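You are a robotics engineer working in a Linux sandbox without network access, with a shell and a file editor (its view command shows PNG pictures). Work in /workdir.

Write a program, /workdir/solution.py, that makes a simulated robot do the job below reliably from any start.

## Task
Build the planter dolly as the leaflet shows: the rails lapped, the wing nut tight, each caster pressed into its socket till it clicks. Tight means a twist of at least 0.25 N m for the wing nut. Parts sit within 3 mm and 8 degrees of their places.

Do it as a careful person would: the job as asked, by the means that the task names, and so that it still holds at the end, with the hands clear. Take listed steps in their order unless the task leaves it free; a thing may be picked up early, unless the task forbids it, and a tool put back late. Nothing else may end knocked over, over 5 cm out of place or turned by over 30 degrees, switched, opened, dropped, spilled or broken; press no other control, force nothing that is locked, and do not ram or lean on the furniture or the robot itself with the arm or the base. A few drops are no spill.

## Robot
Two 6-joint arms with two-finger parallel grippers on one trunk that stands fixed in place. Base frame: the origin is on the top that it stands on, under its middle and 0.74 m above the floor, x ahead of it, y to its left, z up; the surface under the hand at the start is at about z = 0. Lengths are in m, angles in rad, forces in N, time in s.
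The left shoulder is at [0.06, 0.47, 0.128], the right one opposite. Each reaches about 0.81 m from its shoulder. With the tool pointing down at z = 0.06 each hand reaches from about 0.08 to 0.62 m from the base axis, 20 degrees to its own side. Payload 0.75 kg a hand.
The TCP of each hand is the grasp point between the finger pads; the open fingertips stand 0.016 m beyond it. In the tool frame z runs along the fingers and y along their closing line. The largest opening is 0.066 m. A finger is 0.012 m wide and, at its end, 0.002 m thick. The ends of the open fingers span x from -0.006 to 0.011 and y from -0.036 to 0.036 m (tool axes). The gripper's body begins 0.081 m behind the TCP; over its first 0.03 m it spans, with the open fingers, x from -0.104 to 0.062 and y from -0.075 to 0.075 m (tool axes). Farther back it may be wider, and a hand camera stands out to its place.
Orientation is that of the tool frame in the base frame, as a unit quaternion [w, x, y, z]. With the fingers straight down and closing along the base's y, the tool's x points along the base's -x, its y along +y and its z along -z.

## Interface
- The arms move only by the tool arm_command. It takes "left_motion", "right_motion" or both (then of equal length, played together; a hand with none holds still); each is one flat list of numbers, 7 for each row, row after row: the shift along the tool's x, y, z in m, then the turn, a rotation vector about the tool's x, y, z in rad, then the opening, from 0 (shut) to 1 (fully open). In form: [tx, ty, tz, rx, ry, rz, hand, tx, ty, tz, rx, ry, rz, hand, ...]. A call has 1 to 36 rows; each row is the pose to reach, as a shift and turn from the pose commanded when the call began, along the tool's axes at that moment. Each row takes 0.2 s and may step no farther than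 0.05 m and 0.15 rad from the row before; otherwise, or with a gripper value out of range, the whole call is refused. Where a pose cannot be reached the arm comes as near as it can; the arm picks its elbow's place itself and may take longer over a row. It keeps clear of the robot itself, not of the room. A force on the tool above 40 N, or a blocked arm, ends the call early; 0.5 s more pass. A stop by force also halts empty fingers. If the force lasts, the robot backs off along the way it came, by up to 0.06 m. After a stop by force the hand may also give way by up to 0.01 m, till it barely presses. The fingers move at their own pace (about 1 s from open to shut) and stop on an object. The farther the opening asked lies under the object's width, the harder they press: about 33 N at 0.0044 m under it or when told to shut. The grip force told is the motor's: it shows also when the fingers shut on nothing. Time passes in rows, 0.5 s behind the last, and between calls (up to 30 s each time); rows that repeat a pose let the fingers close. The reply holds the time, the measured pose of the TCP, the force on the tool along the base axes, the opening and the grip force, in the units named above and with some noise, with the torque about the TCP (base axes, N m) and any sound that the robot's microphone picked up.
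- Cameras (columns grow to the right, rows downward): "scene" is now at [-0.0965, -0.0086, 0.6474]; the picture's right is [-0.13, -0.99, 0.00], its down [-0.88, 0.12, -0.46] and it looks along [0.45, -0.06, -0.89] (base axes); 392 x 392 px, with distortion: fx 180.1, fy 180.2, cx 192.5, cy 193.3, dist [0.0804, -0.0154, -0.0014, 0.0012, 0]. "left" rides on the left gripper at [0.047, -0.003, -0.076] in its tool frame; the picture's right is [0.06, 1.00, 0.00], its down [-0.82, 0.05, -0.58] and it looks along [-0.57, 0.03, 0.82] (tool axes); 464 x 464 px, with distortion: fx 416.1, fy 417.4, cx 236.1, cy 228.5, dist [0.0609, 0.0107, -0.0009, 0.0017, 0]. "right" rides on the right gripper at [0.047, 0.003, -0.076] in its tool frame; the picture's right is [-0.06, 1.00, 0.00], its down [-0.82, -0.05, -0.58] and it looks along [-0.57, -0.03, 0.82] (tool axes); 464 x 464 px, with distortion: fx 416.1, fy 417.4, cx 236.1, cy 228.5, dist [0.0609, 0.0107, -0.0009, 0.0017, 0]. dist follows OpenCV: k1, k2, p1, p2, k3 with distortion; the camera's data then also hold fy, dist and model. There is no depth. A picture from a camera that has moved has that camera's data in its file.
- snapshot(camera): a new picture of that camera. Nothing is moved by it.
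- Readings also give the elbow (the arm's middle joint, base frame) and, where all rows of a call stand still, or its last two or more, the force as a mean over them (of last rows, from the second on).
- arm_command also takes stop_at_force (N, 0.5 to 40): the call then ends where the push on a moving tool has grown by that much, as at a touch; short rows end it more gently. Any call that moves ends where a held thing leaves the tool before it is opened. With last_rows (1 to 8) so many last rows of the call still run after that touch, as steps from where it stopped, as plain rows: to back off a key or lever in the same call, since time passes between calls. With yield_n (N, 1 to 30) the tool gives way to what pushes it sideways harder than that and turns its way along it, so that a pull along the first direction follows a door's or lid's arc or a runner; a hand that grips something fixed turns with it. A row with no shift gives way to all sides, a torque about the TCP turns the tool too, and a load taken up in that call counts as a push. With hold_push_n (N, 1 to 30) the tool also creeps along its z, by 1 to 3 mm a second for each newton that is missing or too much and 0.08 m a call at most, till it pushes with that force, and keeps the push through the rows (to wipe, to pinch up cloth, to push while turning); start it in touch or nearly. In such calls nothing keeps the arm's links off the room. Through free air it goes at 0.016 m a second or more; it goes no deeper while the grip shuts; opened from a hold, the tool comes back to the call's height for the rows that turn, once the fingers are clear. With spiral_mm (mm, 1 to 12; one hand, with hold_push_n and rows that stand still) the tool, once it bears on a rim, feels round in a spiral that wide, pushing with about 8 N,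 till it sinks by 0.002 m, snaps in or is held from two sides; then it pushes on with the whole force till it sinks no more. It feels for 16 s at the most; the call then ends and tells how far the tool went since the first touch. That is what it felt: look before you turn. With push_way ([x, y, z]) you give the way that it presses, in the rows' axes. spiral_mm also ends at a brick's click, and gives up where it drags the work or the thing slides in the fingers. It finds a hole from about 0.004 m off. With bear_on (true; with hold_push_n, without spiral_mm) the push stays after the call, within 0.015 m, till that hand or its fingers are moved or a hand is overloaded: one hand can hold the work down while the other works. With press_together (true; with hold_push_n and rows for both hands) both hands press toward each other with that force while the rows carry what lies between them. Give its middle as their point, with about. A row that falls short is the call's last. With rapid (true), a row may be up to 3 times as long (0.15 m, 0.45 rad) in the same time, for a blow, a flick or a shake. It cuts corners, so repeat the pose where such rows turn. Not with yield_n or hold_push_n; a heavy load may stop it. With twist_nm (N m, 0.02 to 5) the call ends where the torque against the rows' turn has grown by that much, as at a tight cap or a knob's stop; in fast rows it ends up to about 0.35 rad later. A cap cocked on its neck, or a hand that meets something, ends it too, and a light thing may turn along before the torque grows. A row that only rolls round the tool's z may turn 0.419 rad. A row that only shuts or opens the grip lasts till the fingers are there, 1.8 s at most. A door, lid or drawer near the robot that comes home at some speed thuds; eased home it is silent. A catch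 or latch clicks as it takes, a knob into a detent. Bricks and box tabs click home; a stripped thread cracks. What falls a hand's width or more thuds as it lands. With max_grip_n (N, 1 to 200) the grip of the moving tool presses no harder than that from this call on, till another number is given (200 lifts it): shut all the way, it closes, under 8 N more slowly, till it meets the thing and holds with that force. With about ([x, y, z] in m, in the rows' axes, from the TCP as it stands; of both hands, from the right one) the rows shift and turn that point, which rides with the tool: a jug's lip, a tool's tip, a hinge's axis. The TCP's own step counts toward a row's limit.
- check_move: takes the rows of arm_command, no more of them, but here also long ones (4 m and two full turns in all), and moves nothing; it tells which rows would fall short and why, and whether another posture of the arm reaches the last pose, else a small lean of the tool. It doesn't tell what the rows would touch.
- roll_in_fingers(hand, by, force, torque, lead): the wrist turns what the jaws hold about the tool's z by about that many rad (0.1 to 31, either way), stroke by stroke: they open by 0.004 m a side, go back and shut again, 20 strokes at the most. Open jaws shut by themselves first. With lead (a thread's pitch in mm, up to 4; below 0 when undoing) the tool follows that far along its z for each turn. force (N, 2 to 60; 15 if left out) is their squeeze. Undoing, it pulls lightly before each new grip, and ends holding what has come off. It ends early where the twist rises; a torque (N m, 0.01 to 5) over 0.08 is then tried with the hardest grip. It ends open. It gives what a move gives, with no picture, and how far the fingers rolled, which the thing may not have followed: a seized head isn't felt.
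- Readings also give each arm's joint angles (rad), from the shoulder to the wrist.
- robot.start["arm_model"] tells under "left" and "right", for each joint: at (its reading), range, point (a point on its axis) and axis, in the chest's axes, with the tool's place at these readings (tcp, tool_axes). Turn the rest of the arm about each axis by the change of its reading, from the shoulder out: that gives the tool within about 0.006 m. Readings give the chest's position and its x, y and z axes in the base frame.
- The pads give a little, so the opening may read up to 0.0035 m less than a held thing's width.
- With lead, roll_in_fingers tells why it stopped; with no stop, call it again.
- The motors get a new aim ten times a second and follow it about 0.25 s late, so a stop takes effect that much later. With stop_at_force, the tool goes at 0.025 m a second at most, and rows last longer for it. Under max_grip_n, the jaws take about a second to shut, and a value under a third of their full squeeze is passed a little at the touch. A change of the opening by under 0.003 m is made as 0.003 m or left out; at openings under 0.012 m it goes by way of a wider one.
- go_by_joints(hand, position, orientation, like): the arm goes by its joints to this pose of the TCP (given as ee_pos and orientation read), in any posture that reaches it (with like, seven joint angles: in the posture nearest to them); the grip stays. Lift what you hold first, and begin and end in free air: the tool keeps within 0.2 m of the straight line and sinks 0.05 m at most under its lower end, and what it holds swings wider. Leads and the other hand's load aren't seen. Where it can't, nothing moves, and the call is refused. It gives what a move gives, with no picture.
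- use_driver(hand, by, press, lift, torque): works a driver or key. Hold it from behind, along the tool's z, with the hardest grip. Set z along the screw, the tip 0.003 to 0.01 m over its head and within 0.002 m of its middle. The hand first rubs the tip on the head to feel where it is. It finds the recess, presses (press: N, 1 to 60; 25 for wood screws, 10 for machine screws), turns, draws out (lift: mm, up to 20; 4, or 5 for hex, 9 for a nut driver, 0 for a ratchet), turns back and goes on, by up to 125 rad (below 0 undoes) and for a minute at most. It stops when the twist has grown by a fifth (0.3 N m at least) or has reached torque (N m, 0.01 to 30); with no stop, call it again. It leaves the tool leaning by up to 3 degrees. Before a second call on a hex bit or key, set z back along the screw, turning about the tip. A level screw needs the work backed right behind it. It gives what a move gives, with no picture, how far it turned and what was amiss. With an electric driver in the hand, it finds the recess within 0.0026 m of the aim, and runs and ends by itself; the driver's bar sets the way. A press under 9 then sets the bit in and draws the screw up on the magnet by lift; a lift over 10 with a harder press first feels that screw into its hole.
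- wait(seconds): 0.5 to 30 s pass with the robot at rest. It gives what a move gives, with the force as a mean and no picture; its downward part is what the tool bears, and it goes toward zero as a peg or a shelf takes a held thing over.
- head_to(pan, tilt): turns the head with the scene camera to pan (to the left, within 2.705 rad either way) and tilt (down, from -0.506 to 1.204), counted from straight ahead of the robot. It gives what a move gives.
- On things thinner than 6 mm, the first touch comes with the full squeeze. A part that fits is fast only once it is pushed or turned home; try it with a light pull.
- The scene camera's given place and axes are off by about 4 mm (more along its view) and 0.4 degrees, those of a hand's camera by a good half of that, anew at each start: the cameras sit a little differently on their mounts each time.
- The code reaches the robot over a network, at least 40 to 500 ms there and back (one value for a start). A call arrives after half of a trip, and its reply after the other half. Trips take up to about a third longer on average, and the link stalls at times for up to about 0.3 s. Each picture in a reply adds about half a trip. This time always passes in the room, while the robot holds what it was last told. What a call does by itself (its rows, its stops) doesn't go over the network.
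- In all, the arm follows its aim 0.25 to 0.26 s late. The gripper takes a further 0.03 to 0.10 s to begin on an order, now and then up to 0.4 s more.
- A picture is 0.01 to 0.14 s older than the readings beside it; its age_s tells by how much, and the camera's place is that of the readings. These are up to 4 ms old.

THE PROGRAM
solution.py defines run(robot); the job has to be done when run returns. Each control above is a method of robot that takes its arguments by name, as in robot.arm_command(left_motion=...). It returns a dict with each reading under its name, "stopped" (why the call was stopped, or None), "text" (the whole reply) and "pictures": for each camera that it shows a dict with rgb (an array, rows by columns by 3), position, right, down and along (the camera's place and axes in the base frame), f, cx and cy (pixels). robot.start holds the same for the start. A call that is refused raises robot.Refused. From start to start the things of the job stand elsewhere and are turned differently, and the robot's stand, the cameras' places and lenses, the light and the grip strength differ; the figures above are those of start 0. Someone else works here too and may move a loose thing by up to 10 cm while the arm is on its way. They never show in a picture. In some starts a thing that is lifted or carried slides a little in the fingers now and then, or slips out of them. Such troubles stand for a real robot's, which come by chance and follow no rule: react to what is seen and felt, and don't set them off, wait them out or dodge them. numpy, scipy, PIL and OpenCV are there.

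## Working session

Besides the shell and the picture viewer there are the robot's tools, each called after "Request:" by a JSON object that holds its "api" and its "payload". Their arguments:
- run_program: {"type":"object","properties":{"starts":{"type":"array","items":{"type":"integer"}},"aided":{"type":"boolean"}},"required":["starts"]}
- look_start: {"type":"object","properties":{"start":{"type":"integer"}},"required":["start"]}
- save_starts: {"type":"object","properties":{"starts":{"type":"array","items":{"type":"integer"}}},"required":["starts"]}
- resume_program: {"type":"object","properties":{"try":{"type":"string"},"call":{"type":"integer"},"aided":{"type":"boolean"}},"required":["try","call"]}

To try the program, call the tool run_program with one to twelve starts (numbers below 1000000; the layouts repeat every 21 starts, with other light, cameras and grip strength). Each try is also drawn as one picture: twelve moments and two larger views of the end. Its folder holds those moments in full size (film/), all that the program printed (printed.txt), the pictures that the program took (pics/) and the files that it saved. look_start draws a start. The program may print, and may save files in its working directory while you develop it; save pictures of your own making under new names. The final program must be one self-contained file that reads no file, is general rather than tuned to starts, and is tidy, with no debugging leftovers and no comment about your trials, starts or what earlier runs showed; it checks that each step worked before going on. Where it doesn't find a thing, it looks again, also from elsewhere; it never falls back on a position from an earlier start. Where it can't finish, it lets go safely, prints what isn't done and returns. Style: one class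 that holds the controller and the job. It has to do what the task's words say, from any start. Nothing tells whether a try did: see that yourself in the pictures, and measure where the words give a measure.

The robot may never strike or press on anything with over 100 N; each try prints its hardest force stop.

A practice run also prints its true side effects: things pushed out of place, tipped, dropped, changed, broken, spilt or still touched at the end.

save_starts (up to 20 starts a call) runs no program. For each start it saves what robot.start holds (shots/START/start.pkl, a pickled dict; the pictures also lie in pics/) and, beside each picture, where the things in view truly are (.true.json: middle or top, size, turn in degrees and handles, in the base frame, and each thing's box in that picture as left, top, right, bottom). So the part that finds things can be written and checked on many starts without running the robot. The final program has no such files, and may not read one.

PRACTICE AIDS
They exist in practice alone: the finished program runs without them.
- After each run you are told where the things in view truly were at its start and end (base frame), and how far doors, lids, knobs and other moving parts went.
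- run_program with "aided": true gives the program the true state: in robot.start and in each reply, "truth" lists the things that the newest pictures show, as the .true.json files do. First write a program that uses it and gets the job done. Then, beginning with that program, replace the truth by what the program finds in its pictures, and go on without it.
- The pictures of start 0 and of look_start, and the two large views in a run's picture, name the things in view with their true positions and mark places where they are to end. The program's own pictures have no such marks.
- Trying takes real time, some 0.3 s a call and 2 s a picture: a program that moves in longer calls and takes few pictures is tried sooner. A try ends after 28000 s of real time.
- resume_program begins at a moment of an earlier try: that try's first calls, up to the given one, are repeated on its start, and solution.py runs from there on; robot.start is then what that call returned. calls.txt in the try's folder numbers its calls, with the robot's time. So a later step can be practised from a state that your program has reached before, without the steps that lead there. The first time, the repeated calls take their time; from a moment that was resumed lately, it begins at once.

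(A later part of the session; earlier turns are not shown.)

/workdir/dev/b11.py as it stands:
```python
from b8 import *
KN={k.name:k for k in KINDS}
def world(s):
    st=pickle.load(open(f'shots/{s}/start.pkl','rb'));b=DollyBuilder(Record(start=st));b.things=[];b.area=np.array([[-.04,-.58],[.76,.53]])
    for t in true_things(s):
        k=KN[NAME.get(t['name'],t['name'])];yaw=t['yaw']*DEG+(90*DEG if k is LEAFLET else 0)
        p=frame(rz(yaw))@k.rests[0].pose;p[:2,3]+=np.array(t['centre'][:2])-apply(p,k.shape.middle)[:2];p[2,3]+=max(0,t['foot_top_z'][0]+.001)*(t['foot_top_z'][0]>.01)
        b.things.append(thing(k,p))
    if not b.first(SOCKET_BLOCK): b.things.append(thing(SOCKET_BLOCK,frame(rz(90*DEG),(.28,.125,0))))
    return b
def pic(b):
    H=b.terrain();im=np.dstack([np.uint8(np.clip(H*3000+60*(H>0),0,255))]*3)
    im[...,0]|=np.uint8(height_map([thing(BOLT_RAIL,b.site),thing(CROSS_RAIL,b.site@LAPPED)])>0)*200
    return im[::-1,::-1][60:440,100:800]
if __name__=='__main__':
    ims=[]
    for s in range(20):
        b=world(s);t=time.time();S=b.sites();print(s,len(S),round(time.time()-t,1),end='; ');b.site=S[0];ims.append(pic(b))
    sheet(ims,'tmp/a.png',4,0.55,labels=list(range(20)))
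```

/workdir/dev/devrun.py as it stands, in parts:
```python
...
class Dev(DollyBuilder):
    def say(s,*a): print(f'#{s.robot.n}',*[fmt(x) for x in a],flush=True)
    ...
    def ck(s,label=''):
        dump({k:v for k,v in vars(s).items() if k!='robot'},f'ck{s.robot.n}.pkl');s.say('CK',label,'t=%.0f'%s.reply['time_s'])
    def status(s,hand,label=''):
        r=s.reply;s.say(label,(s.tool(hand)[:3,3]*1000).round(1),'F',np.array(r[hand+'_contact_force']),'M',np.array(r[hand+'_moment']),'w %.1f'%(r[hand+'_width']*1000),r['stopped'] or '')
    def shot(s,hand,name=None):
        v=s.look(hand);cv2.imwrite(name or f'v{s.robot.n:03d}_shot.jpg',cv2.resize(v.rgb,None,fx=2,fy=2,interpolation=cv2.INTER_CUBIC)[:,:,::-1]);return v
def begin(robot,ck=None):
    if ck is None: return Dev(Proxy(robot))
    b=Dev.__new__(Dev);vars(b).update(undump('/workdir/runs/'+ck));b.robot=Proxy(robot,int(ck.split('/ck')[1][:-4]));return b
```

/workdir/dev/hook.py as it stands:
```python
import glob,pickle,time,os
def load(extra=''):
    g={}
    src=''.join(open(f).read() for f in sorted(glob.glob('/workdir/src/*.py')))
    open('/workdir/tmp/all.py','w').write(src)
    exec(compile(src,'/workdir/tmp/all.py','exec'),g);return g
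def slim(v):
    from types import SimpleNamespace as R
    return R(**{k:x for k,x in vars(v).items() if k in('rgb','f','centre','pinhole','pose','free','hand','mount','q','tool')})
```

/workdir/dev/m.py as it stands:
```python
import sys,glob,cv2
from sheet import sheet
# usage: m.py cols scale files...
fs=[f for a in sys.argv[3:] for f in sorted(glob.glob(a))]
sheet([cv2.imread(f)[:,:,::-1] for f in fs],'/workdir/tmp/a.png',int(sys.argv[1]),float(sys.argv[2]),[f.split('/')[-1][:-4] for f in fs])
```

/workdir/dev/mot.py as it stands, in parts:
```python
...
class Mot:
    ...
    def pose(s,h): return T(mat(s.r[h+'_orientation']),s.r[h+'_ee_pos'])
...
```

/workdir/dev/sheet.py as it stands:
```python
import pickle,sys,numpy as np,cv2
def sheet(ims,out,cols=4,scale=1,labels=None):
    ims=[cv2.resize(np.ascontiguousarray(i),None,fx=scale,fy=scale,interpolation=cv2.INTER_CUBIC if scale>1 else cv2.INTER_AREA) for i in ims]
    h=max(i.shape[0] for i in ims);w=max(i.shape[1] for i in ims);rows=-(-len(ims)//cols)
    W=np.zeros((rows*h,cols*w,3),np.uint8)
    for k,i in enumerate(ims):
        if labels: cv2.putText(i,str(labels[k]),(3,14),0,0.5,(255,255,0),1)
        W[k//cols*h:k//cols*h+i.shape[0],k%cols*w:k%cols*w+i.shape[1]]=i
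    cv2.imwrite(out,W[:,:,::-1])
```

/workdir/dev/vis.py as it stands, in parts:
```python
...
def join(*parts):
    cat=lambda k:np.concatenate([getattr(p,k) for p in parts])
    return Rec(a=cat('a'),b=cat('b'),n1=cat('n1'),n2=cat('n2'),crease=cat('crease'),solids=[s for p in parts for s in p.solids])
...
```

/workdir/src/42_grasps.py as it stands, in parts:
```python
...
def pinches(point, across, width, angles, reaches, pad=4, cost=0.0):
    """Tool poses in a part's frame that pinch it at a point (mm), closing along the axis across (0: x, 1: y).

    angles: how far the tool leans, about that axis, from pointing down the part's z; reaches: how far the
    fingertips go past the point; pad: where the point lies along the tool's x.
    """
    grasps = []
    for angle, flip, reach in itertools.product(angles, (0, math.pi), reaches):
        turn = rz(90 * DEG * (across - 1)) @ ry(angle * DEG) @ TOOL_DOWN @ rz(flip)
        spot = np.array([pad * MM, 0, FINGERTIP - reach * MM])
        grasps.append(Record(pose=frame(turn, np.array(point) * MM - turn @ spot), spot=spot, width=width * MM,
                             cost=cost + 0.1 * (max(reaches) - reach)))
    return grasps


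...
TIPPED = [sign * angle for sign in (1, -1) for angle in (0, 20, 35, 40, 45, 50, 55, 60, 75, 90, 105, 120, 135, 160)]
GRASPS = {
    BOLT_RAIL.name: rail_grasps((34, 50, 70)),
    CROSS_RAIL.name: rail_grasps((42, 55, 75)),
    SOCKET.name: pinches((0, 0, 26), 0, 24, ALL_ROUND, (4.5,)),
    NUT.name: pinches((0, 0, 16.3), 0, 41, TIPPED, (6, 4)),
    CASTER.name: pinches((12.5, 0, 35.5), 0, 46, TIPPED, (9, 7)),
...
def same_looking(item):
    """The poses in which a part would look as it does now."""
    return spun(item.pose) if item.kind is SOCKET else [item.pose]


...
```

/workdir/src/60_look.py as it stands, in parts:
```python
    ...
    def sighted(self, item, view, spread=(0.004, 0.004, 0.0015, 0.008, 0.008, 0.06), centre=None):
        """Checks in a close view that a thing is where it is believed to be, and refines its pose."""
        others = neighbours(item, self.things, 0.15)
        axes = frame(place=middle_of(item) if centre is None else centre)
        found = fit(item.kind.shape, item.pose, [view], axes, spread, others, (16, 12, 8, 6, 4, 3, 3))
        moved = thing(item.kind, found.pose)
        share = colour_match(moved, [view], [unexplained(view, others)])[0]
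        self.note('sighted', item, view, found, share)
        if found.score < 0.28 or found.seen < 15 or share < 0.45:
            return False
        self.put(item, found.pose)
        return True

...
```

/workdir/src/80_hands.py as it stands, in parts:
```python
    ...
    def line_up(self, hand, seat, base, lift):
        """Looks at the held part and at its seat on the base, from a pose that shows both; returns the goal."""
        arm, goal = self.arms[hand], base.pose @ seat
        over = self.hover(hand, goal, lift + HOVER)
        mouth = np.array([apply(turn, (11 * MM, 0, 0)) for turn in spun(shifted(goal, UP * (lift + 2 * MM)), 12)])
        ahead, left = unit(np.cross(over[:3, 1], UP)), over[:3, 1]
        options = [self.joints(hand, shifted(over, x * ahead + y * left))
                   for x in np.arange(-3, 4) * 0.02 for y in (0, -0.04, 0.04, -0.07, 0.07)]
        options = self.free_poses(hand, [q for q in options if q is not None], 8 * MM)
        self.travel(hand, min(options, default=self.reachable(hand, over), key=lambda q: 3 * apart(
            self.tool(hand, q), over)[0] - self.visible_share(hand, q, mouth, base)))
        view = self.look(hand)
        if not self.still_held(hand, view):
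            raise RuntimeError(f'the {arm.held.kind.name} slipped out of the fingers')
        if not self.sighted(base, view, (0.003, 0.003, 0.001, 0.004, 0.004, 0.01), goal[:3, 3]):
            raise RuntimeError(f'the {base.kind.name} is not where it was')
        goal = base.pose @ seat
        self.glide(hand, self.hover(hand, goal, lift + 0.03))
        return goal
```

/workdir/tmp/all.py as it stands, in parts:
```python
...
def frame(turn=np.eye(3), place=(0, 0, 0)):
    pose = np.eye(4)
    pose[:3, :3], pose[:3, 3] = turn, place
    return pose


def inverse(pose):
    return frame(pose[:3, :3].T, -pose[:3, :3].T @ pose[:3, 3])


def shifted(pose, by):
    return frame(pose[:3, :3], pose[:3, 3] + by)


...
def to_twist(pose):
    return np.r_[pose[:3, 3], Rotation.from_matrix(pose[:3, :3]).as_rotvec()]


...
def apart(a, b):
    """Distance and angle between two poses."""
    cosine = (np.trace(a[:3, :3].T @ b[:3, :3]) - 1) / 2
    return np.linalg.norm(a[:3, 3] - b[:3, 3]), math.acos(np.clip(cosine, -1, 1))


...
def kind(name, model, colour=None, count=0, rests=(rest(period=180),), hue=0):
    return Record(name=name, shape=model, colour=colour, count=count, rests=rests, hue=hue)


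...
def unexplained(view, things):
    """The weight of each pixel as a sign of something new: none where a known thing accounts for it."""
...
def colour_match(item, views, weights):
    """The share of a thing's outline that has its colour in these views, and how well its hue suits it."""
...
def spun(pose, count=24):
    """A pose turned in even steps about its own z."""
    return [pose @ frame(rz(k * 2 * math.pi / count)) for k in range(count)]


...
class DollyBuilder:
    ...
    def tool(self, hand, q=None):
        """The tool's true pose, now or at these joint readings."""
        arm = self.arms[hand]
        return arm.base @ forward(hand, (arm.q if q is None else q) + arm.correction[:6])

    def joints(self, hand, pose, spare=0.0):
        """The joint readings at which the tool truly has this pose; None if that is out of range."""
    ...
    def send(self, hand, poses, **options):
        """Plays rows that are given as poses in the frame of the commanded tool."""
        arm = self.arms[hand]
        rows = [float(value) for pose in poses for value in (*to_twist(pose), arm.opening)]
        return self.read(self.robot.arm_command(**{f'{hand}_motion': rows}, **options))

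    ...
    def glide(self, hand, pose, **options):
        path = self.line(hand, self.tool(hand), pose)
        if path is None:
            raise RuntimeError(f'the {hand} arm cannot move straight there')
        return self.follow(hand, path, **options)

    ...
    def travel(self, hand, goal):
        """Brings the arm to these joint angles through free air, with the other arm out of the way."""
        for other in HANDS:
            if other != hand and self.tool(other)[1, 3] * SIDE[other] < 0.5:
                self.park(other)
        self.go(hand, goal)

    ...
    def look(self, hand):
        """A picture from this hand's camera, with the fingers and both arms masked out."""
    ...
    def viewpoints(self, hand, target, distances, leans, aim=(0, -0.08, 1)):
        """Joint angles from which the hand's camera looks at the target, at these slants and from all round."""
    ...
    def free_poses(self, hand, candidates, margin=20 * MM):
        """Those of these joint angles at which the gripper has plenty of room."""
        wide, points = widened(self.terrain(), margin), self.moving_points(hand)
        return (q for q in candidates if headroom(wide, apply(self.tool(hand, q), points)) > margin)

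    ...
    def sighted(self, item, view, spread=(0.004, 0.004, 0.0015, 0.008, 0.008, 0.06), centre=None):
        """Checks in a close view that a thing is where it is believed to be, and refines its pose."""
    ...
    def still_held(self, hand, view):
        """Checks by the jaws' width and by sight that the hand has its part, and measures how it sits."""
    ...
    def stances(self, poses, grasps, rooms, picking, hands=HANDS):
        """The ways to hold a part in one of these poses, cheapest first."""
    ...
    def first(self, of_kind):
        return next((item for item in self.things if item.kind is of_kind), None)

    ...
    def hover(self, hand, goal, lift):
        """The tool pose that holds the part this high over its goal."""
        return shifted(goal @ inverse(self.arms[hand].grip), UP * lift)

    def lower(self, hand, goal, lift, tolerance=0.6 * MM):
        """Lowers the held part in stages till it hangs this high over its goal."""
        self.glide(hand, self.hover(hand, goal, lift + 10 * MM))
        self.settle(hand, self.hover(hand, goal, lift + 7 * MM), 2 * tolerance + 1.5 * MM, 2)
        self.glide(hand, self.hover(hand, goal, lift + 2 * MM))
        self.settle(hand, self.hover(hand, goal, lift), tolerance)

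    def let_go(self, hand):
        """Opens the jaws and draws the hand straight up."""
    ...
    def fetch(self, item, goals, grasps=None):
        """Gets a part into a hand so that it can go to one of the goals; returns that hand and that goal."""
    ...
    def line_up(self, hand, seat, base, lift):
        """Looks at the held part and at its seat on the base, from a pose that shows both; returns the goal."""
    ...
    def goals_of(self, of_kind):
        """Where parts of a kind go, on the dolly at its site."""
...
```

View /workdir/tmp/a.png

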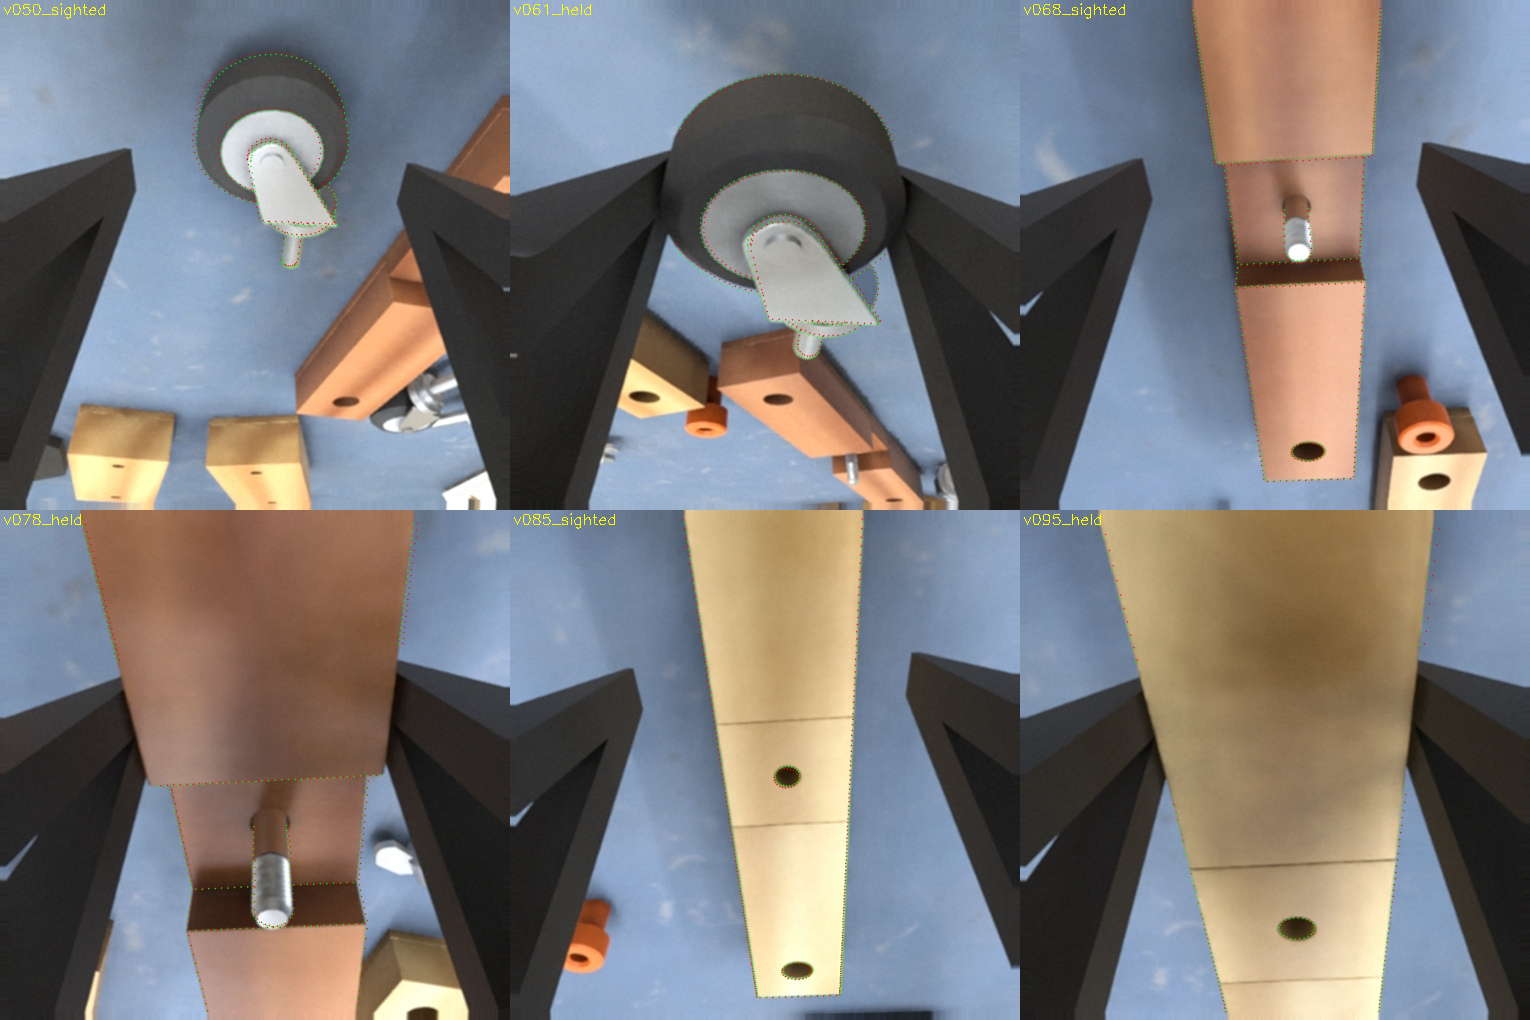

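```bash
cd /workdir; cat > solution.py <<'E'
import sys; sys.path.insert(0,'/workdir/dev')
from devrun import *
def run(robot):
    b=begin(robot,'011_start0/ck95.pkl');hand='right';arm=b.arms[hand]
    base=b.first(BOLT_RAIL)
    seat=min(spun(LAPPED,2),key=lambda s:apart(base.pose@s,frame(rz(20*DEG),(.22,-.1,0)))[1])
    goal=b.line_up(hand,seat,base,0.027)
    def st(l): b.status(hand,l);b.say('   off',to_twist(inverse(goal)@b.tool(hand)@arm.grip))
    st('lined')
    b.lower(hand,goal,0.030);st('lowered');b.ck('over')
    v=b.look(hand);b.still_held(hand,v);b.sighted(base,v)
    for z in (26,22,18,14,10,6,2,-2,-5):
        b.glide(hand,b.hover(hand,goal,z*MM));st(z)
    b.shot(hand)
    b.let_go(hand);b.shot(hand);b.ck('lapped')
E
```

```text
(no output)
```

Request:
{"api": "resume_program", "payload": {"try": "runs/011_start0", "call": 95, "aided": true}}

```text
start 0: the program crashed; ended at 207 s after 3 calls; force stops 0; side effects: dol upper is still touched; picture: runs/012_start0/film.png
truly, at the start (base frame, m): bolt rail middle [0.341, -0.106, 0.02], turned 89.0 degrees; cross rail middle [0.108, 0.145, 0.013], turned -89.0 degrees; caster socket middle [0.491, 0.0, 0.016], turned -178.0 degrees; caster socket middle [0.212, 0.246, 0.016], turned 173.0 degrees; caster socket middle [0.377, 0.341, 0.016], turned -5.0 degrees; caster socket middle [0.29, 0.005, 0.016], turned -105.0 degrees; wing nut middle [0.145, -0.063, 0.009], turned 42.0 degrees; stem caster middle [0.445, -0.238, 0.013], turned 138.0 degrees; stem caster middle [0.255, -0.09, 0.013], turned -168.0 degrees; stem caster middle [0.402, -0.243, 0.013], turned -20.0 degrees; stem caster middle [0.401, -0.59, 0.013], turned 159.0 degrees; socket block middle [0.28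, 0.125, 0.013], turned -90.0 degrees; caster block middle [0.337, -0.4, 0.018], turned -67.0 degrees; caster block middle [0.215, -0.415, 0.018], turned -90.0 degrees; leaflet middle [0.648, -0.276, 0.133], turned -85.0 degrees
truly, at the end (base frame, m): bolt rail middle [0.226, -0.096, 0.02], turned 110.0 degrees; cross rail middle [0.185, -0.153, 0.085], turned -160.0 degrees; caster socket middle [0.491, 0.0, 0.016], turned -178.0 degrees; caster socket middle [0.212, 0.246, 0.016], turned 173.0 degrees; caster socket middle [0.377, 0.341, 0.016], turned -5.0 degrees; caster socket middle [0.29, 0.005, 0.016], turned -105.0 degrees; wing nut middle [0.145, -0.063, 0.009], turned 42.0 degrees; stem caster middle [0.445, -0.238, 0.013], turned 138.0 degrees; stem caster middle [0.406, 0.155, 0.013], turned 150.0 degrees; stem caster middle [0.402, -0.243, 0.013], turned -20.0 degrees; stem caster middle [0.401, -0.59, 0.013], turned 159.0 degrees; caster block middle [0.215, -0.415, 0.018], turned -90.0 degrees; caster block middle [0.337, -0.4, 0.018], turned -67.0 degrees; socket block middle [0.28, 0.125, 0.013], turned -90.0 degrees
#98 held cross rail score 0.71 seen 120 [[ 0. -0.  0.] mm [-0. -0.  0.] deg]
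#98 sighted bolt rail score 0.68 seen 34 0.335 [[-0.4  0.7  0. ] mm [ 0.   0.  -0.1] deg]
Traceback (most recent call last):
  File "solution.py", line 7, in run
    goal=b.line_up(hand,seat,base,0.027)
  File "/workdir/tmp/all.py", line 1357, in line_up
    raise RuntimeError(f'the {base.kind.name} is not where it was')
RuntimeError: the bolt rail is not where it was
```

```bash
cd /workdir; python3 dev/m.py 2 0.7 'runs/012_start0/v*.jpg'; cat runs/012_start0/calls.txt | tail -4
```

```text
95 200.9 s snapshot
96 204.9 s arm_command
97 207.2 s arm_command
98 207.2 s snapshot
```

View /workdir/tmp/a.png

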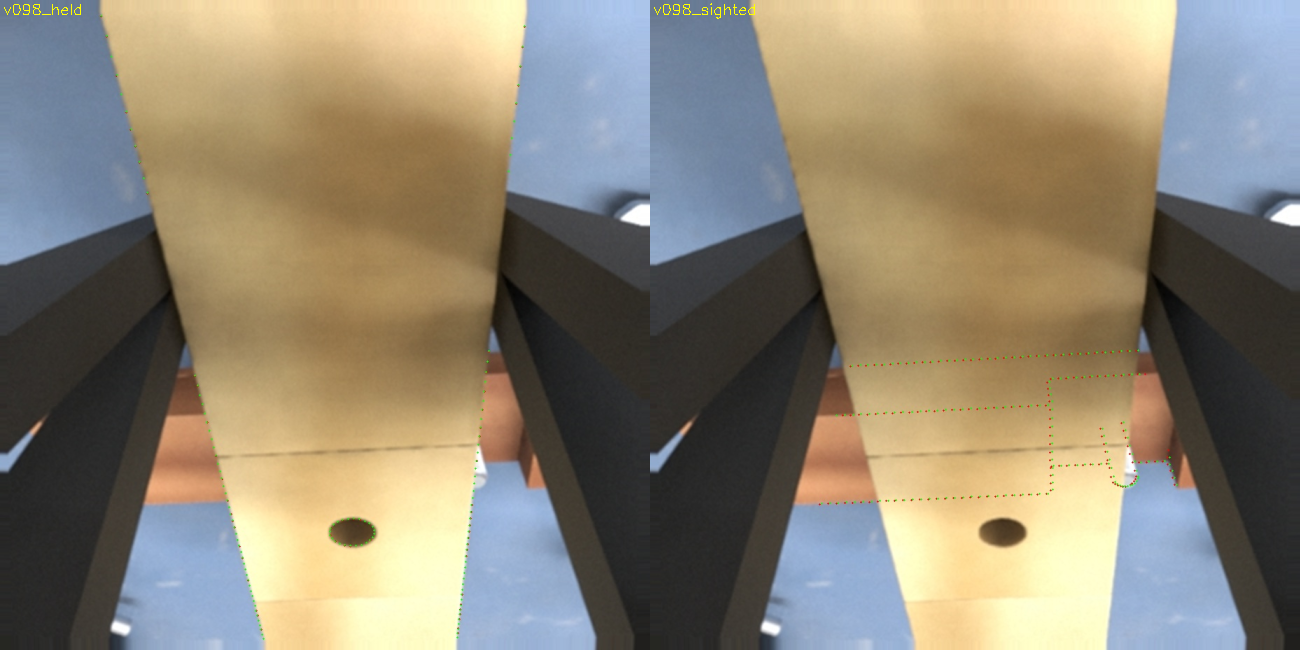

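```bash
cd /workdir; python3 - <<'E'
import sys;sys.path.insert(0,'dev');from ed import sub
sub('60_look.py',("""        share = colour_match(moved, [view], [unexplained(view, others)])[0]
""","""        share = colour_match(moved, [view], [unexplained(view, others).clip(0)])[0]
"""))
sub('80_hands.py',("""        options = [self.joints(hand, shifted(over, x * ahead + y * left))
                   for x in np.arange(-3, 4) * 0.02 for y in (0, -0.04, 0.04, -0.07, 0.07)]
""","""        options = [self.joints(hand, shifted(over, x * ahead + y * left + z * UP)) for x in np.arange(-3, 4) * 0.02
                   for y in (0, -0.04, 0.04, -0.06, 0.06) for z in (0, 0.03)]
"""))
E
```

```text
(no output)
```

Request:
{"api": "resume_program", "payload": {"try": "runs/011_start0", "call": 95}}

```text
start 0: the program ran to its end; ended at 227 s after 24 calls; force stops 0; side effects: none; picture: runs/013_start0/film.png
truly, at the start (base frame, m): bolt rail middle [0.341, -0.106, 0.02], turned 89.0 degrees; cross rail middle [0.108, 0.145, 0.013], turned -89.0 degrees; caster socket middle [0.491, 0.0, 0.016], turned -178.0 degrees; caster socket middle [0.212, 0.246, 0.016], turned 173.0 degrees; caster socket middle [0.377, 0.341, 0.016], turned -5.0 degrees; caster socket middle [0.29, 0.005, 0.016], turned -105.0 degrees; wing nut middle [0.145, -0.063, 0.009], turned 42.0 degrees; stem caster middle [0.445, -0.238, 0.013], turned 138.0 degrees; stem caster middle [0.255, -0.09, 0.013], turned -168.0 degrees; stem caster middle [0.402, -0.243, 0.013], turned -20.0 degrees; stem caster middle [0.401, -0.59, 0.013], turned 159.0 degrees; socket block middle [0.28, 0.125, 0.013], turned -90.0 degrees; caster block middle [0.337, -0.4, 0.018], turned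 -67.0 degrees; caster block middle [0.215, -0.415, 0.018], turned -90.0 degrees; leaflet middle [0.648, -0.276, 0.133], turned -85.0 degrees
truly, at the end (base frame, m): bolt rail middle [0.227, -0.095, 0.02], turned 110.0 degrees; cross rail middle [0.227, -0.095, 0.013], turned -160.0 degrees; caster socket middle [0.491, 0.0, 0.016], turned -178.0 degrees; caster socket middle [0.212, 0.246, 0.016], turned 173.0 degrees; caster socket middle [0.377, 0.341, 0.016], turned -5.0 degrees; caster socket middle [0.29, 0.005, 0.016], turned -105.0 degrees; wing nut middle [0.145, -0.063, 0.009], turned 42.0 degrees; stem caster middle [0.445, -0.238, 0.013], turned 138.0 degrees; stem caster middle [0.406, 0.155, 0.013], turned 150.0 degrees; stem caster middle [0.402, -0.243, 0.013], turned -20.0 degrees; socket block middle [0.28, 0.125, 0.013], turned -90.0 degrees; caster block middle [0.215, -0.415, 0.018], turned -90.0 degrees; caster block middle [0.337, -0.4, 0.018], turned -67.0 degrees
#97 held cross rail score 0.70 seen 121 [[0.1 0.  0. ] mm [-0.  -0.1  0. ] deg]
#97 sighted bolt rail score 0.68 seen 153 0.742 [[ 0.6  0.3 -0.4] mm [ 0.  -0.1 -0.3] deg]
#98 lined [ 174.3 -115.4   78.3] F [-1.5 -8.3 -1.3] M [-0.16  0.18 -0.01] w 44.8 
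#98    off [[ 2.9  0.2 58.3] mm [ 0.3 -0.2 -0.4] deg]
#105 lowered [ 171.6 -116.6   49.6] F [ 0.2  3.4 -6.1] M [0.01 0.02 0.03] w 44.8 
#105    off [[-0.1  0.5 29.2] mm [0.1 0.2 0.1] deg]
#105 CK over t=214
#106 held cross rail score 0.72 seen 121 [[ 0.2 -0.  -0.2] mm [-0.   0.1  0. ] deg]
#106 sighted bolt rail score 0.84 seen 16 0.993 [[-0. -0. -0.] mm [-0. -0.  0.] deg]
#107 26 [ 172.3 -116.1   47.6] F [0.5 0.8 2.6] M [-0.17  0.2  -0.03] w 44.8 
#107    off [[ 0.5  0.5 27.6] mm [ 0.  0. -0.] deg]
#108 22 [ 171.5 -117.3   42. ] F [0.4 0.3 2.4] M [-0.18  0.19 -0.02] w 44.8 
#108    off [[-0.7 -0.4 21.9] mm [ 0.  0. -0.] deg]
#109 18 [ 172.2 -117.2   37.7] F [0.7 1.1 2.1] M [-0.19  0.2   0.04] w 44.8 
#109    off [[ 0.1 -0.6 17.9] mm [-0.  -0.1  0. ] deg]
#110 14 [ 172.4 -116.8   33.3] F [-0.4 -0.7  8.5] M [ 0.03 -0.05 -0.01] w 44.8 
#110    off [[ 0.5 -0.4 13.6] mm [-0.  -0.3 -0.2] deg]
#111 10 [ 172.4 -116.4   32.5] F [ 0.5 -2.4  9.2] M [-0.04 -0.08 -0.05] w 44.8 
#111    off [[ 0.5  0.3 12.6] mm [ 0.3 -0.1  0. ] deg]
#112 6 [ 171.5 -116.    29.3] F [ 0.3 -7.4 13.3] M [ 0.08  0.37 -0.02] w 44.8 
#112    off [[-0.1  0.9  9.7] mm [-0.1 -0.4  0.1] deg]
#113 2 [ 171.7 -116.    28.6] F [-2.8 -7.  29.5] M [-0.61  0.11  0.07] w 44.8 
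#113    off [[-0.   1.1  8.7] mm [ 0.4 -0.1  0.2] deg]
#114 -2 [ 172.9 -114.7   26.5] F [ -4.9 -12.6  33.3] M [-0.63  0.24  0.01] w 44.8 
#114    off [[1.7 1.9 6.9] mm [ 0.9 -0.4 -0. ] deg]
#115 -5 [ 174.4 -113.6   17.1] F [ -1.5 -11.1  33.7] M [-0.47  0.2   0.01] w 44.8 
#115    off [[ 3.7  2.  -2. ] mm [ 0.6 -1.  -0.4] deg]
#119 CK lapped t=227
```

```bash
cd /workdir; cat > solution.py <<'E'
import sys; sys.path.insert(0,'/workdir/dev')
from devrun import *
def run(robot):
    b=begin(robot,'013_start0/ck105.pkl');hand='right';arm=b.arms[hand]
    base=b.first(BOLT_RAIL)
    goal=min(spun(base.pose@LAPPED,2),key=lambda s:apart(s,b.tool(hand)@arm.grip)[1])
    def st(l): b.status(hand,l);b.say('   off',to_twist(inverse(goal)@b.tool(hand)@arm.grip))
    b.glide(hand,b.hover(hand,goal,17*MM),stride=0.004);st(17)
    for k in range(4):
        way=b.tool(hand)[:3,:3].T@-UP
        b.send(hand,[np.eye(4)]*6,hold_push_n=4,push_way=way.tolist());st(k);print(b.reply['text'][-400:] if k==0 else '')
    b.shot(hand)
    b.let_go(hand);b.shot(hand);b.ck('lapped')
E
```

```text
(no output)
```

Request:
{"api": "resume_program", "payload": {"try": "runs/013_start0", "call": 105}}

```text
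start 0: the program ran to its end; ended at 226 s after 9 calls; force stops 0; side effects: none; picture: runs/014_start0/film.png
truly, at the start (base frame, m): bolt rail middle [0.341, -0.106, 0.02], turned 89.0 degrees; cross rail middle [0.108, 0.145, 0.013], turned -89.0 degrees; caster socket middle [0.491, 0.0, 0.016], turned -178.0 degrees; caster socket middle [0.212, 0.246, 0.016], turned 173.0 degrees; caster socket middle [0.377, 0.341, 0.016], turned -5.0 degrees; caster socket middle [0.29, 0.005, 0.016], turned -105.0 degrees; wing nut middle [0.145, -0.063, 0.009], turned 42.0 degrees; stem caster middle [0.445, -0.238, 0.013], turned 138.0 degrees; stem caster middle [0.255, -0.09, 0.013], turned -168.0 degrees; stem caster middle [0.402, -0.243, 0.013], turned -20.0 degrees; stem caster middle [0.401, -0.59, 0.013], turned 159.0 degrees; socket block middle [0.28, 0.125, 0.013], turned -90.0 degrees; caster block middle [0.337, -0.4, 0.018], turned -67.0 degrees; caster block middle [0.215, -0.415, 0.018], turned -90.0 degrees; leaflet middle [0.648, -0.276, 0.133], turned -85.0 degrees
truly, at the end (base frame, m): bolt rail middle [0.226, -0.096, 0.02], turned 110.0 degrees; cross rail middle [0.226, -0.096, 0.013], turned -161.0 degrees; caster socket middle [0.491, 0.0, 0.016], turned -178.0 degrees; caster socket middle [0.212, 0.246, 0.016], turned 173.0 degrees; caster socket middle [0.377, 0.341, 0.016], turned -5.0 degrees; caster socket middle [0.29, 0.005, 0.016], turned -105.0 degrees; wing nut middle [0.145, -0.063, 0.009], turned 42.0 degrees; stem caster middle [0.445, -0.238, 0.013], turned 138.0 degrees; stem caster middle [0.406, 0.155, 0.013], turned 150.0 degrees; socket block middle [0.28, 0.125, 0.013], turned -90.0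 degrees; caster block middle [0.215, -0.415, 0.018], turned -90.0 degrees; caster block middle [0.337, -0.4, 0.018], turned -67.0 degrees
#106 17 [ 172.6 -116.    42.6] F [-1.4 -0.7  7.2] M [-0.16 -0.08 -0.04] w 44.8 
#106    off [[ 1.2  0.6 22.8] mm [ 0.4 -0.5  0. ] deg]
#107 0 [ 172.1 -117.1   39.8] F [1.2 1.6 1.6] M [-0.19  0.11 -0.01] w 44.8 
#107    off [[ 0.3 -0.4 19.9] mm [ 0.1 -0.3  0. ] deg]
.49, 0.13, 4.26]
right_moment: [-0.19, 0.11, -0.01]
right_width: 0.0448
right_grip_force: 33.4
right_joint angles: [1.278, 0.225, 0.0, 1.937, -0.012, 0.946, 0.963]
right_elbow: [0.0961, -0.35, 0.4069]
right joints allow a turn about the tool's z of: [2.094, -4.014]
chest position: [0.0, -0.0001, 0.1281]
chest axes: [[1.0, 0.0, 0.0], [0.0, 1.0, 0.0], [0.0, 0.0, 1.0]]
head pan, tilt: [-0.134, 1.094]
#108 1 [ 172.4 -116.4   31. ] F [-1.4 -0.9 10. ] M [-0.03  0.02 -0.08] w 44.8 
#108    off [[ 0.8  0.3 11.1] mm [ 0.2 -0.3  0.1] deg]

#109 2 [ 172.4 -116.4   30.9] F [-1.3 -1.7  5. ] M [ 0.28 -0.02 -0.02] w 44.8 
#109    off [[ 0.8  0.3 11. ] mm [ 0.1 -0.3  0.1] deg]

#110 3 [ 172.4 -116.4   30.9] F [-1.5 -1.6  4.5] M [ 0.26 -0.04 -0.05] w 44.8 
#110    off [[ 0.8  0.3 11. ] mm [ 0.1 -0.3  0.1] deg]

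#114 CK lapped t=226
```

```bash
cd /workdir; cat > solution.py <<'E'
import sys; sys.path.insert(0,'/workdir/dev')
from devrun import *
def run(robot):
    b=begin(robot,'014_start0/ck114.pkl')
    base=b.first(BOLT_RAIL);b.things=[t for t in b.things if t.kind is not CROSS_RAIL];base.kind=FRAME
    hand='right';arm=b.arms[hand]
    q=min(b.free_poses(hand,b.viewpoints(hand,base.pose[:3,3],(0.25,),(0,15*DEG))),key=lambda q:np.abs(q-arm.q).max())
    b.travel(hand,q);b.sighted(base,b.look(hand));b.site=base.pose
    nut=b.first(NUT)
    rooms=b.rooms([nut])
    picks=b.stances([nut.pose],GRASPS[NUT.name],rooms,True);places=b.stances(b.goals_of(NUT),GRASPS[NUT.name],rooms,False)
    print([(w.hand,round(w.cost,1),w.grasp.pose[2,2].round(2)) for w in picks]);print(len(places))
    b.ck('frame')
    hand,goal=b.fetch(nut,b.goals_of(NUT));arm=b.arms[hand]
    print(hand,goal,b.tool(hand))
    goal=b.line_up(hand,inverse(base.pose)@goal,base,0.0)
    def st(l): b.status(hand,l);b.say('   off',to_twist(inverse(goal)@b.tool(hand)@arm.grip))
    b.lower(hand,goal,0.003);st('over');b.ck('over')
    v=b.look(hand);b.still_held(hand,v);b.sighted(base,v)
    for k in range(3):
        way=b.tool(hand)[:3,:3].T@-UP
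        b.send(hand,[np.eye(4)]*5,hold_push_n=3,push_way=way.tolist());st(k)
    b.still_held(hand,b.look(hand));st('seen');b.ck('on')
    b.let_go(hand);b.shot(hand);b.ck('off')
E
```

```text
(no output)
```

Request:
{"api": "resume_program", "payload": {"try": "runs/014_start0", "call": 114}}

```text
start 0: the program crashed; ended at 228 s after 2 calls; force stops 0; side effects: none; picture: runs/015_start0/film.png
truly, at the start (base frame, m): bolt rail middle [0.341, -0.106, 0.02], turned 89.0 degrees; cross rail middle [0.108, 0.145, 0.013], turned -89.0 degrees; caster socket middle [0.491, 0.0, 0.016], turned -178.0 degrees; caster socket middle [0.212, 0.246, 0.016], turned 173.0 degrees; caster socket middle [0.377, 0.341, 0.016], turned -5.0 degrees; caster socket middle [0.29, 0.005, 0.016], turned -105.0 degrees; wing nut middle [0.145, -0.063, 0.009], turned 42.0 degrees; stem caster middle [0.445, -0.238, 0.013], turned 138.0 degrees; stem caster middle [0.255, -0.09, 0.013], turned -168.0 degrees; stem caster middle [0.402, -0.243, 0.013], turned -20.0 degrees; stem caster middle [0.401, -0.59, 0.013], turned 159.0 degrees; socket block middle [0.28, 0.125, 0.013], turned -90.0 degrees; caster block middle [0.337, -0.4, 0.018], turned -67.0 degrees; caster block middle [0.215, -0.415, 0.018], turned -90.0 degrees; leaflet middle [0.648, -0.276, 0.133], turned -85.0 degrees
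truly, at the end (base frame, m): bolt rail middle [0.226, -0.096, 0.02], turned 110.0 degrees; cross rail middle [0.226, -0.096, 0.013], turned -161.0 degrees; caster socket middle [0.491, 0.0, 0.016], turned -178.0 degrees; caster socket middle [0.212, 0.246, 0.016], turned 173.0 degrees; caster socket middle [0.377, 0.341, 0.016], turned -5.0 degrees; caster socket middle [0.29, 0.005, 0.016], turned -105.0 degrees; wing nut middle [0.145, -0.063, 0.009], turned 42.0 degrees; stem caster middle [0.445, -0.238, 0.013], turned 138.0 degrees; stem caster middle [0.406, 0.155, 0.013], turned 150.0 degrees; stem caster middle [0.402, -0.243, 0.013], turned -20.0 degrees; stem caster middle [0.401, -0.59, 0.013], turned 159.0 degrees; socket block middle [0.28, 0.125, 0.013], turned -90.0 degrees; caster block middle [0.215, -0.415, 0.018], turned -90.0 degrees; caster block middle [0.337, -0.4, 0.018], turned -67.0 degrees
#116 sighted lapped rails score 0.65 seen 522 0.989 [[-1.   0.3  1.9] mm [-0.8 -0.  -0.6] deg]
[]
600
#116 CK frame t=227
Traceback (most recent call last):
  File "solution.py", line 14, in run
    hand,goal=b.fetch(nut,b.goals_of(NUT));arm=b.arms[hand]
              ~~~~~~~^^^^^^^^^^^^^^^^^^^^^
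  File "/workdir/tmp/all.py", line 1335, in fetch
    pick, place, direct = self.plan(item, goals, grasps)
                          ~~~~~~~~~^^^^^^^^^^^^^^^^^^^^^
  File "/workdir/tmp/all.py", line 1202, in plan
    raise RuntimeError(f'there is no room to {"place" if picks else "take"} the {item.kind.name}')
RuntimeError: there is no room to take the wing nut
```

```bash
cd /workdir; python3 - <<'E'
import sys;sys.path.insert(0,'dev');from ed import sub
sub('42_grasps.py',("""closing along the axis across (0: x, 1: y).

    angles: how far the tool leans, about that axis, from pointing down the part's z; reaches""","""closing along the axis across (0: x, 1: y, 2: z).

    angles: how far the tool leans about that axis, from pointing down the part's z (or up its y); reaches"""),
("turn = rz(90 * DEG * (across - 1)) @ ry","turn = (rz(-90 * DEG), np.eye(3), rx(90 * DEG))[across] @ ry"),
("pinches((0, 0, 16.3), 0, 41, TIPPED, (6, 4)),","pinches((0, 0, 16.3), 0, 41, TIPPED, (6, 4)) + pinches((0, 0, 6.3), 2, 12.6, (0, 180), (3,), 4.75, 2),"))
E
cat > dev/c1.py <<'E'
from b11 import *
# can each small part be picked in the first layout, and at what cost
for s in range(20):
    b=world(s);out=[]
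    for it in b.things:
        if it.kind in (NUT,CASTER,SOCKET):
            p=b.stances(same_looking(it),GRASPS[it.kind.name],b.rooms([it]),True)
            lean=[w for w in p if 0.5<-w.grasp.pose[2,2]<0.85]
            out.append('%s %s/%s'%(it.kind.name[0],'%.1f'%p[0].cost if p else '---','%.1f'%lean[0].cost if lean else '---') if it.kind is not SOCKET else 's %s'%('%.1f'%p[0].cost if p else '---'))
    print(s,' | '.join(sorted(out)))
E
python3 dev/c1.py
```

```text
0 c ---/--- | c 0.0/--- | c 0.0/0.6 | c 0.0/1.0 | s 0.0 | s 0.1 | s 0.8 | s 2.6 | w 0.0/0.7
1 c ---/--- | c 0.0/0.7 | c 0.0/1.1 | c 0.1/0.9 | s 0.0 | s 0.0 | s 0.0 | s 0.0 | w 0.1/0.7
2 c 0.0/--- | c 0.0/1.5 | c 0.1/--- | c 0.1/--- | s 0.1 | s 0.1 | s 0.1 | s 0.5 | w 0.0/0.7
3 c ---/--- | c 0.0/0.9 | c 1.0/1.0 | c 3.6/3.6 | s 0.0 | s 0.0 | s 0.3 | s 0.3 | w 0.2/0.8
4 c 0.0/0.6 | c 0.0/1.0 | c 0.1/0.6 | c 0.3/0.6 | s 0.0 | s 0.0 | s 0.1 | s 0.5 | w 0.0/0.7
5 c 0.0/0.7 | c 0.1/1.1 | c 0.1/2.8 | c 0.2/3.3 | s 0.0 | s 0.1 | s 0.2 | s 0.2 | w 0.1/1.3
6 c 0.0/0.6 | c 0.1/--- | c 0.1/0.6 | c 0.1/0.6 | s 0.0 | s 0.0 | s 0.1 | s 0.1 | w 1.6/3.2
7 c ---/--- | c 0.0/0.6 | c 0.1/0.6 | c 0.1/0.6 | s 0.0 | s 0.1 | s 0.1 | s 0.4 | w 0.1/0.7
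8 c 0.0/--- | c 0.0/0.6 | c 0.1/2.0 | c 0.4/0.7 | s 0.0 | s 0.0 | s 0.0 | s 0.0 | w 0.3/---
9 c 0.0/--- | c 0.0/1.3 | c 0.3/--- | c 0.3/--- | s 0.0 | s 0.0 | s 0.0 | s 0.2 | w 0.8/---
10 c 0.0/0.9 | c 0.0/1.2 | c 0.1/--- | c 0.1/1.1 | s 0.0 | s 0.1 | s 0.1 | s 0.3 | w 0.4/---
11 c 0.2/--- | c 0.2/0.8 | c 0.4/0.8 | c 2.4/--- | s 0.0 | s 0.0 | s 0.0 | s 0.1 | w 0.2/0.7
12 c 0.1/0.7 | c 0.2/--- | c 0.4/--- | c 0.7/--- | s 0.0 | s 0.0 | s 0.0 | s 0.1 | w 0.3/---
13 c 0.0/--- | c 0.1/3.1 | c 0.3/--- | c 1.2/1.6 | s 0.0 | s 0.0 | s 0.0 | s 0.1 | w 0.1/---
14 c 0.0/0.6 | c 0.0/0.8 | c 0.1/2.6 | c 0.5/1.0 | s 0.0 | s 0.0 | s 0.1 | s 0.3 | w 0.2/0.8
15 c 0.0/2.1 | c 0.1/0.6 | c 0.1/0.6 | c 0.4/0.6 | s 0.0 | s 0.0 | s 0.1 | s 0.3 | w 0.1/1.0
16 c 0.0/--- | c 0.0/1.6 | c 0.2/--- | c 0.4/0.8 | s 0.0 | s 0.0 | s 0.0 | s 0.0 | w 0.1/---
17 c ---/--- | c 0.0/1.8 | c 0.1/0.6 | c 0.8/--- | s 0.0 | s 0.1 | s 0.1 | s 0.1 | w 0.1/---
18 c 0.0/0.6 | c 0.0/0.8 | c 0.1/--- | c 0.1/0.6 | s 0.0 | s 0.1 | s 0.2 | s 0.3 | w 0.3/---
19 c 0.0/0.6 | c 0.0/0.7 | c 0.1/2.0 | c 1.5/--- | s 0.0 | s 0.0 | s 0.0 | s 0.2 | w 0.2/1.3
```

Request:
{"api": "resume_program", "payload": {"try": "runs/014_start0", "call": 114}}

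```text
start 0: the program ran to its end; ended at 301 s after 42 calls; force stops 0; side effects: none; picture: runs/016_start0/film.png
truly, at the start (base frame, m): bolt rail middle [0.341, -0.106, 0.02], turned 89.0 degrees; cross rail middle [0.108, 0.145, 0.013], turned -89.0 degrees; caster socket middle [0.491, 0.0, 0.016], turned -178.0 degrees; caster socket middle [0.212, 0.246, 0.016], turned 173.0 degrees; caster socket middle [0.377, 0.341, 0.016], turned -5.0 degrees; caster socket middle [0.29, 0.005, 0.016], turned -105.0 degrees; wing nut middle [0.145, -0.063, 0.009], turned 42.0 degrees; stem caster middle [0.445, -0.238, 0.013], turned 138.0 degrees; stem caster middle [0.255, -0.09, 0.013], turned -168.0 degrees; stem caster middle [0.402, -0.243, 0.013], turned -20.0 degrees; stem caster middle [0.401, -0.59, 0.013], turned 159.0 degrees; socket block middle [0.28, 0.125, 0.013], turned -90.0 degrees; caster block middle [0.337, -0.4, 0.018], turned -67.0 degrees; caster block middle [0.215, -0.415, 0.018], turned -90.0 degrees; leaflet middle [0.648, -0.276, 0.133], turned -85.0 degrees
truly, at the end (base frame, m): bolt rail middle [0.226, -0.096, 0.02], turned 110.0 degrees; cross rail middle [0.226, -0.096, 0.013], turned -161.0 degrees; caster socket middle [0.212, 0.246, 0.016], turned 173.0 degrees; caster socket middle [0.377, 0.341, 0.016], turned -5.0 degrees; wing nut middle [0.228, -0.117, 0.035], turned 14.0 degrees; stem caster middle [0.445, -0.238, 0.013], turned 138.0 degrees; stem caster middle [0.406, 0.155, 0.013], turned 150.0 degrees; stem caster middle [0.402, -0.243, 0.013], turned -20.0 degrees; stem caster middle [0.401, -0.59, 0.013], turned 159.0 degrees; socket block middle [0.28, 0.125, 0.013], turned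 -90.0 degrees; caster block middle [0.215, -0.415, 0.018], turned -90.0 degrees; caster block middle [0.337, -0.4, 0.018], turned -67.0 degrees; leaflet middle [0.648, -0.276, 0.133], turned -85.0 degrees
#116 sighted lapped rails score 0.65 seen 522 0.990 [[-0.7  0.4  1.5] mm [-0.7 -0.1 -0.6] deg]
[('right', np.float64(1.6), np.float64(0.0)), ('right', np.float64(1.7), np.float64(0.0)), ('left', np.float64(1.8), np.float64(0.0)), ('left', np.float64(1.8), np.float64(0.0))]
600
#116 CK frame t=227
#119 sighted wing nut score 0.57 seen 120 0.972 [[0.5 0.5 0.9] mm [-0.  -0.  -0.8] deg]
#124 shut left [[0.3 0.6 1.6] mm [-0.1  0.3 -0.3] deg]
#126 held wing nut score 0.44 seen 81 [[-2.3 -0.8 -0.5] mm [-0.1  2.8 -0.1] deg]
#128 down left [[0.1 2.2 0.1] mm [-0.1  0.1  0.1] deg]
#133 sighted wing nut score 0.54 seen 128 0.863 [[ 1.  -0.5  0.2] mm [-0.  -0.1  0.6] deg]
#137 shut left [[ 0.9 -0.2  1.2] mm [-0.   0.   0.1] deg]
left [[ 0.76  0.65 -0.    0.22]
 [-0.65  0.76  0.01 -0.1 ]
 [ 0.01 -0.01  1.    0.04]
 [ 0.    0.    0.    1.  ]] [[ 0.76  0.01  0.64  0.15]
 [ 0.01 -1.    0.01  0.15]
 [ 0.64 -0.   -0.76  0.02]
 [ 0.    0.    0.    1.  ]]
#140 held wing nut score 0.45 seen 158 [[-0.8 -0.7 -0.1] mm [ 0.5  0.1 -0.4] deg]
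#140 sighted lapped rails score 0.66 seen 321 0.871 [[1.8 1.1 0.1] mm [0.6 0.3 0.2] deg]
#148 over [226.2 -94.5  69.1] F [-0.9  1.5 -3.6] M [-0.1  -0.13  0.19] w 39.6 
#148    off [[-0.  -0.5  2.8] mm [ 0.3 -0.2 -0.3] deg]
#148 CK over t=293
#149 held wing nut score 0.49 seen 157 [[-0.1  0.   0.3] mm [0.3 0.4 0. ] deg]
#149 sighted lapped rails score 0.63 seen 241 0.861 [[-0.6 -0.7 -0.6] mm [ 0.1  0.3 -0.1] deg]
#150 0 [227.5 -96.   68. ] F [ 5.2 -7.8  0.3] M [ 0.17  0.08 -0.21] w 39.6 
#150    off [[ 2.5 -1.2  1.7] mm [ 0.4 -1.4 -0.7] deg]
#151 1 [228.  -97.6  67.6] F [ 2.6 -3.2  7.7] M [ 0.23  0.27 -0.23] w 39.6 
#151    off [[ 4.3 -2.5  1.5] mm [-0.6 -2.  -0.2] deg]
#152 2 [228.  -97.7  67.6] F [ 3.1 -3.6  6.5] M [ 0.17  0.23 -0.24] w 39.6 
#152    off [[ 4.3 -2.6  1.5] mm [-0.7 -2.  -0.2] deg]
#153 held wing nut score 0.49 seen 157 [[ 0.   0.  -0.1] mm [0.4 0.9 0.1] deg]
#153 seen [228.  -97.7  67.6] F [ 3.1 -3.6  6.5] M [ 0.17  0.23 -0.24] w 39.6 
#153    off [[ 4.3 -2.3  1.5] mm [ 0.2 -1.8 -0.5] deg]
#153 CK on t=298
#156 CK off t=300
```

```bash
cd /workdir; python3 dev/m.py 3 0.55 'runs/016_start0/v1[1-3]*.jpg' 'runs/016_start0/v140_s*.jpg' 'runs/016_start0/v149_s*.jpg' 'runs/016_start0/v15*.jpg'; grep -A3 '^#15[012] ' runs/016_start0/replies.txt | cut -c1-300
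```

```text
#150 arm_command [5] {'hold_push_n': 3, 'push_way': [0.764467699837679, -0.014966751642957035, 0.6444882716156642]}
time_s: 294.8
left_ee_pos: [0.2265, -0.0958, 0.0605]
left_orientation: [0.169, 0.822, 0.402, -0.367]
--
#151 arm_command [5] {'hold_push_n': 3, 'push_way': [0.7685036407437322, -0.03942234418828016, 0.6386298089991804]}
time_s: 296.4
left_ee_pos: [0.2267, -0.0974, 0.0601]
left_orientation: [0.177, 0.818, 0.402, -0.372]
--
#152 arm_command [5] {'hold_push_n': 3, 'push_way': [0.779279778523839, -0.04993159077435822, 0.6246838104405925]}
time_s: 298.0
left_ee_pos: [0.2267, -0.0975, 0.0601]
left_orientation: [0.178, 0.817, 0.402, -0.372]
```

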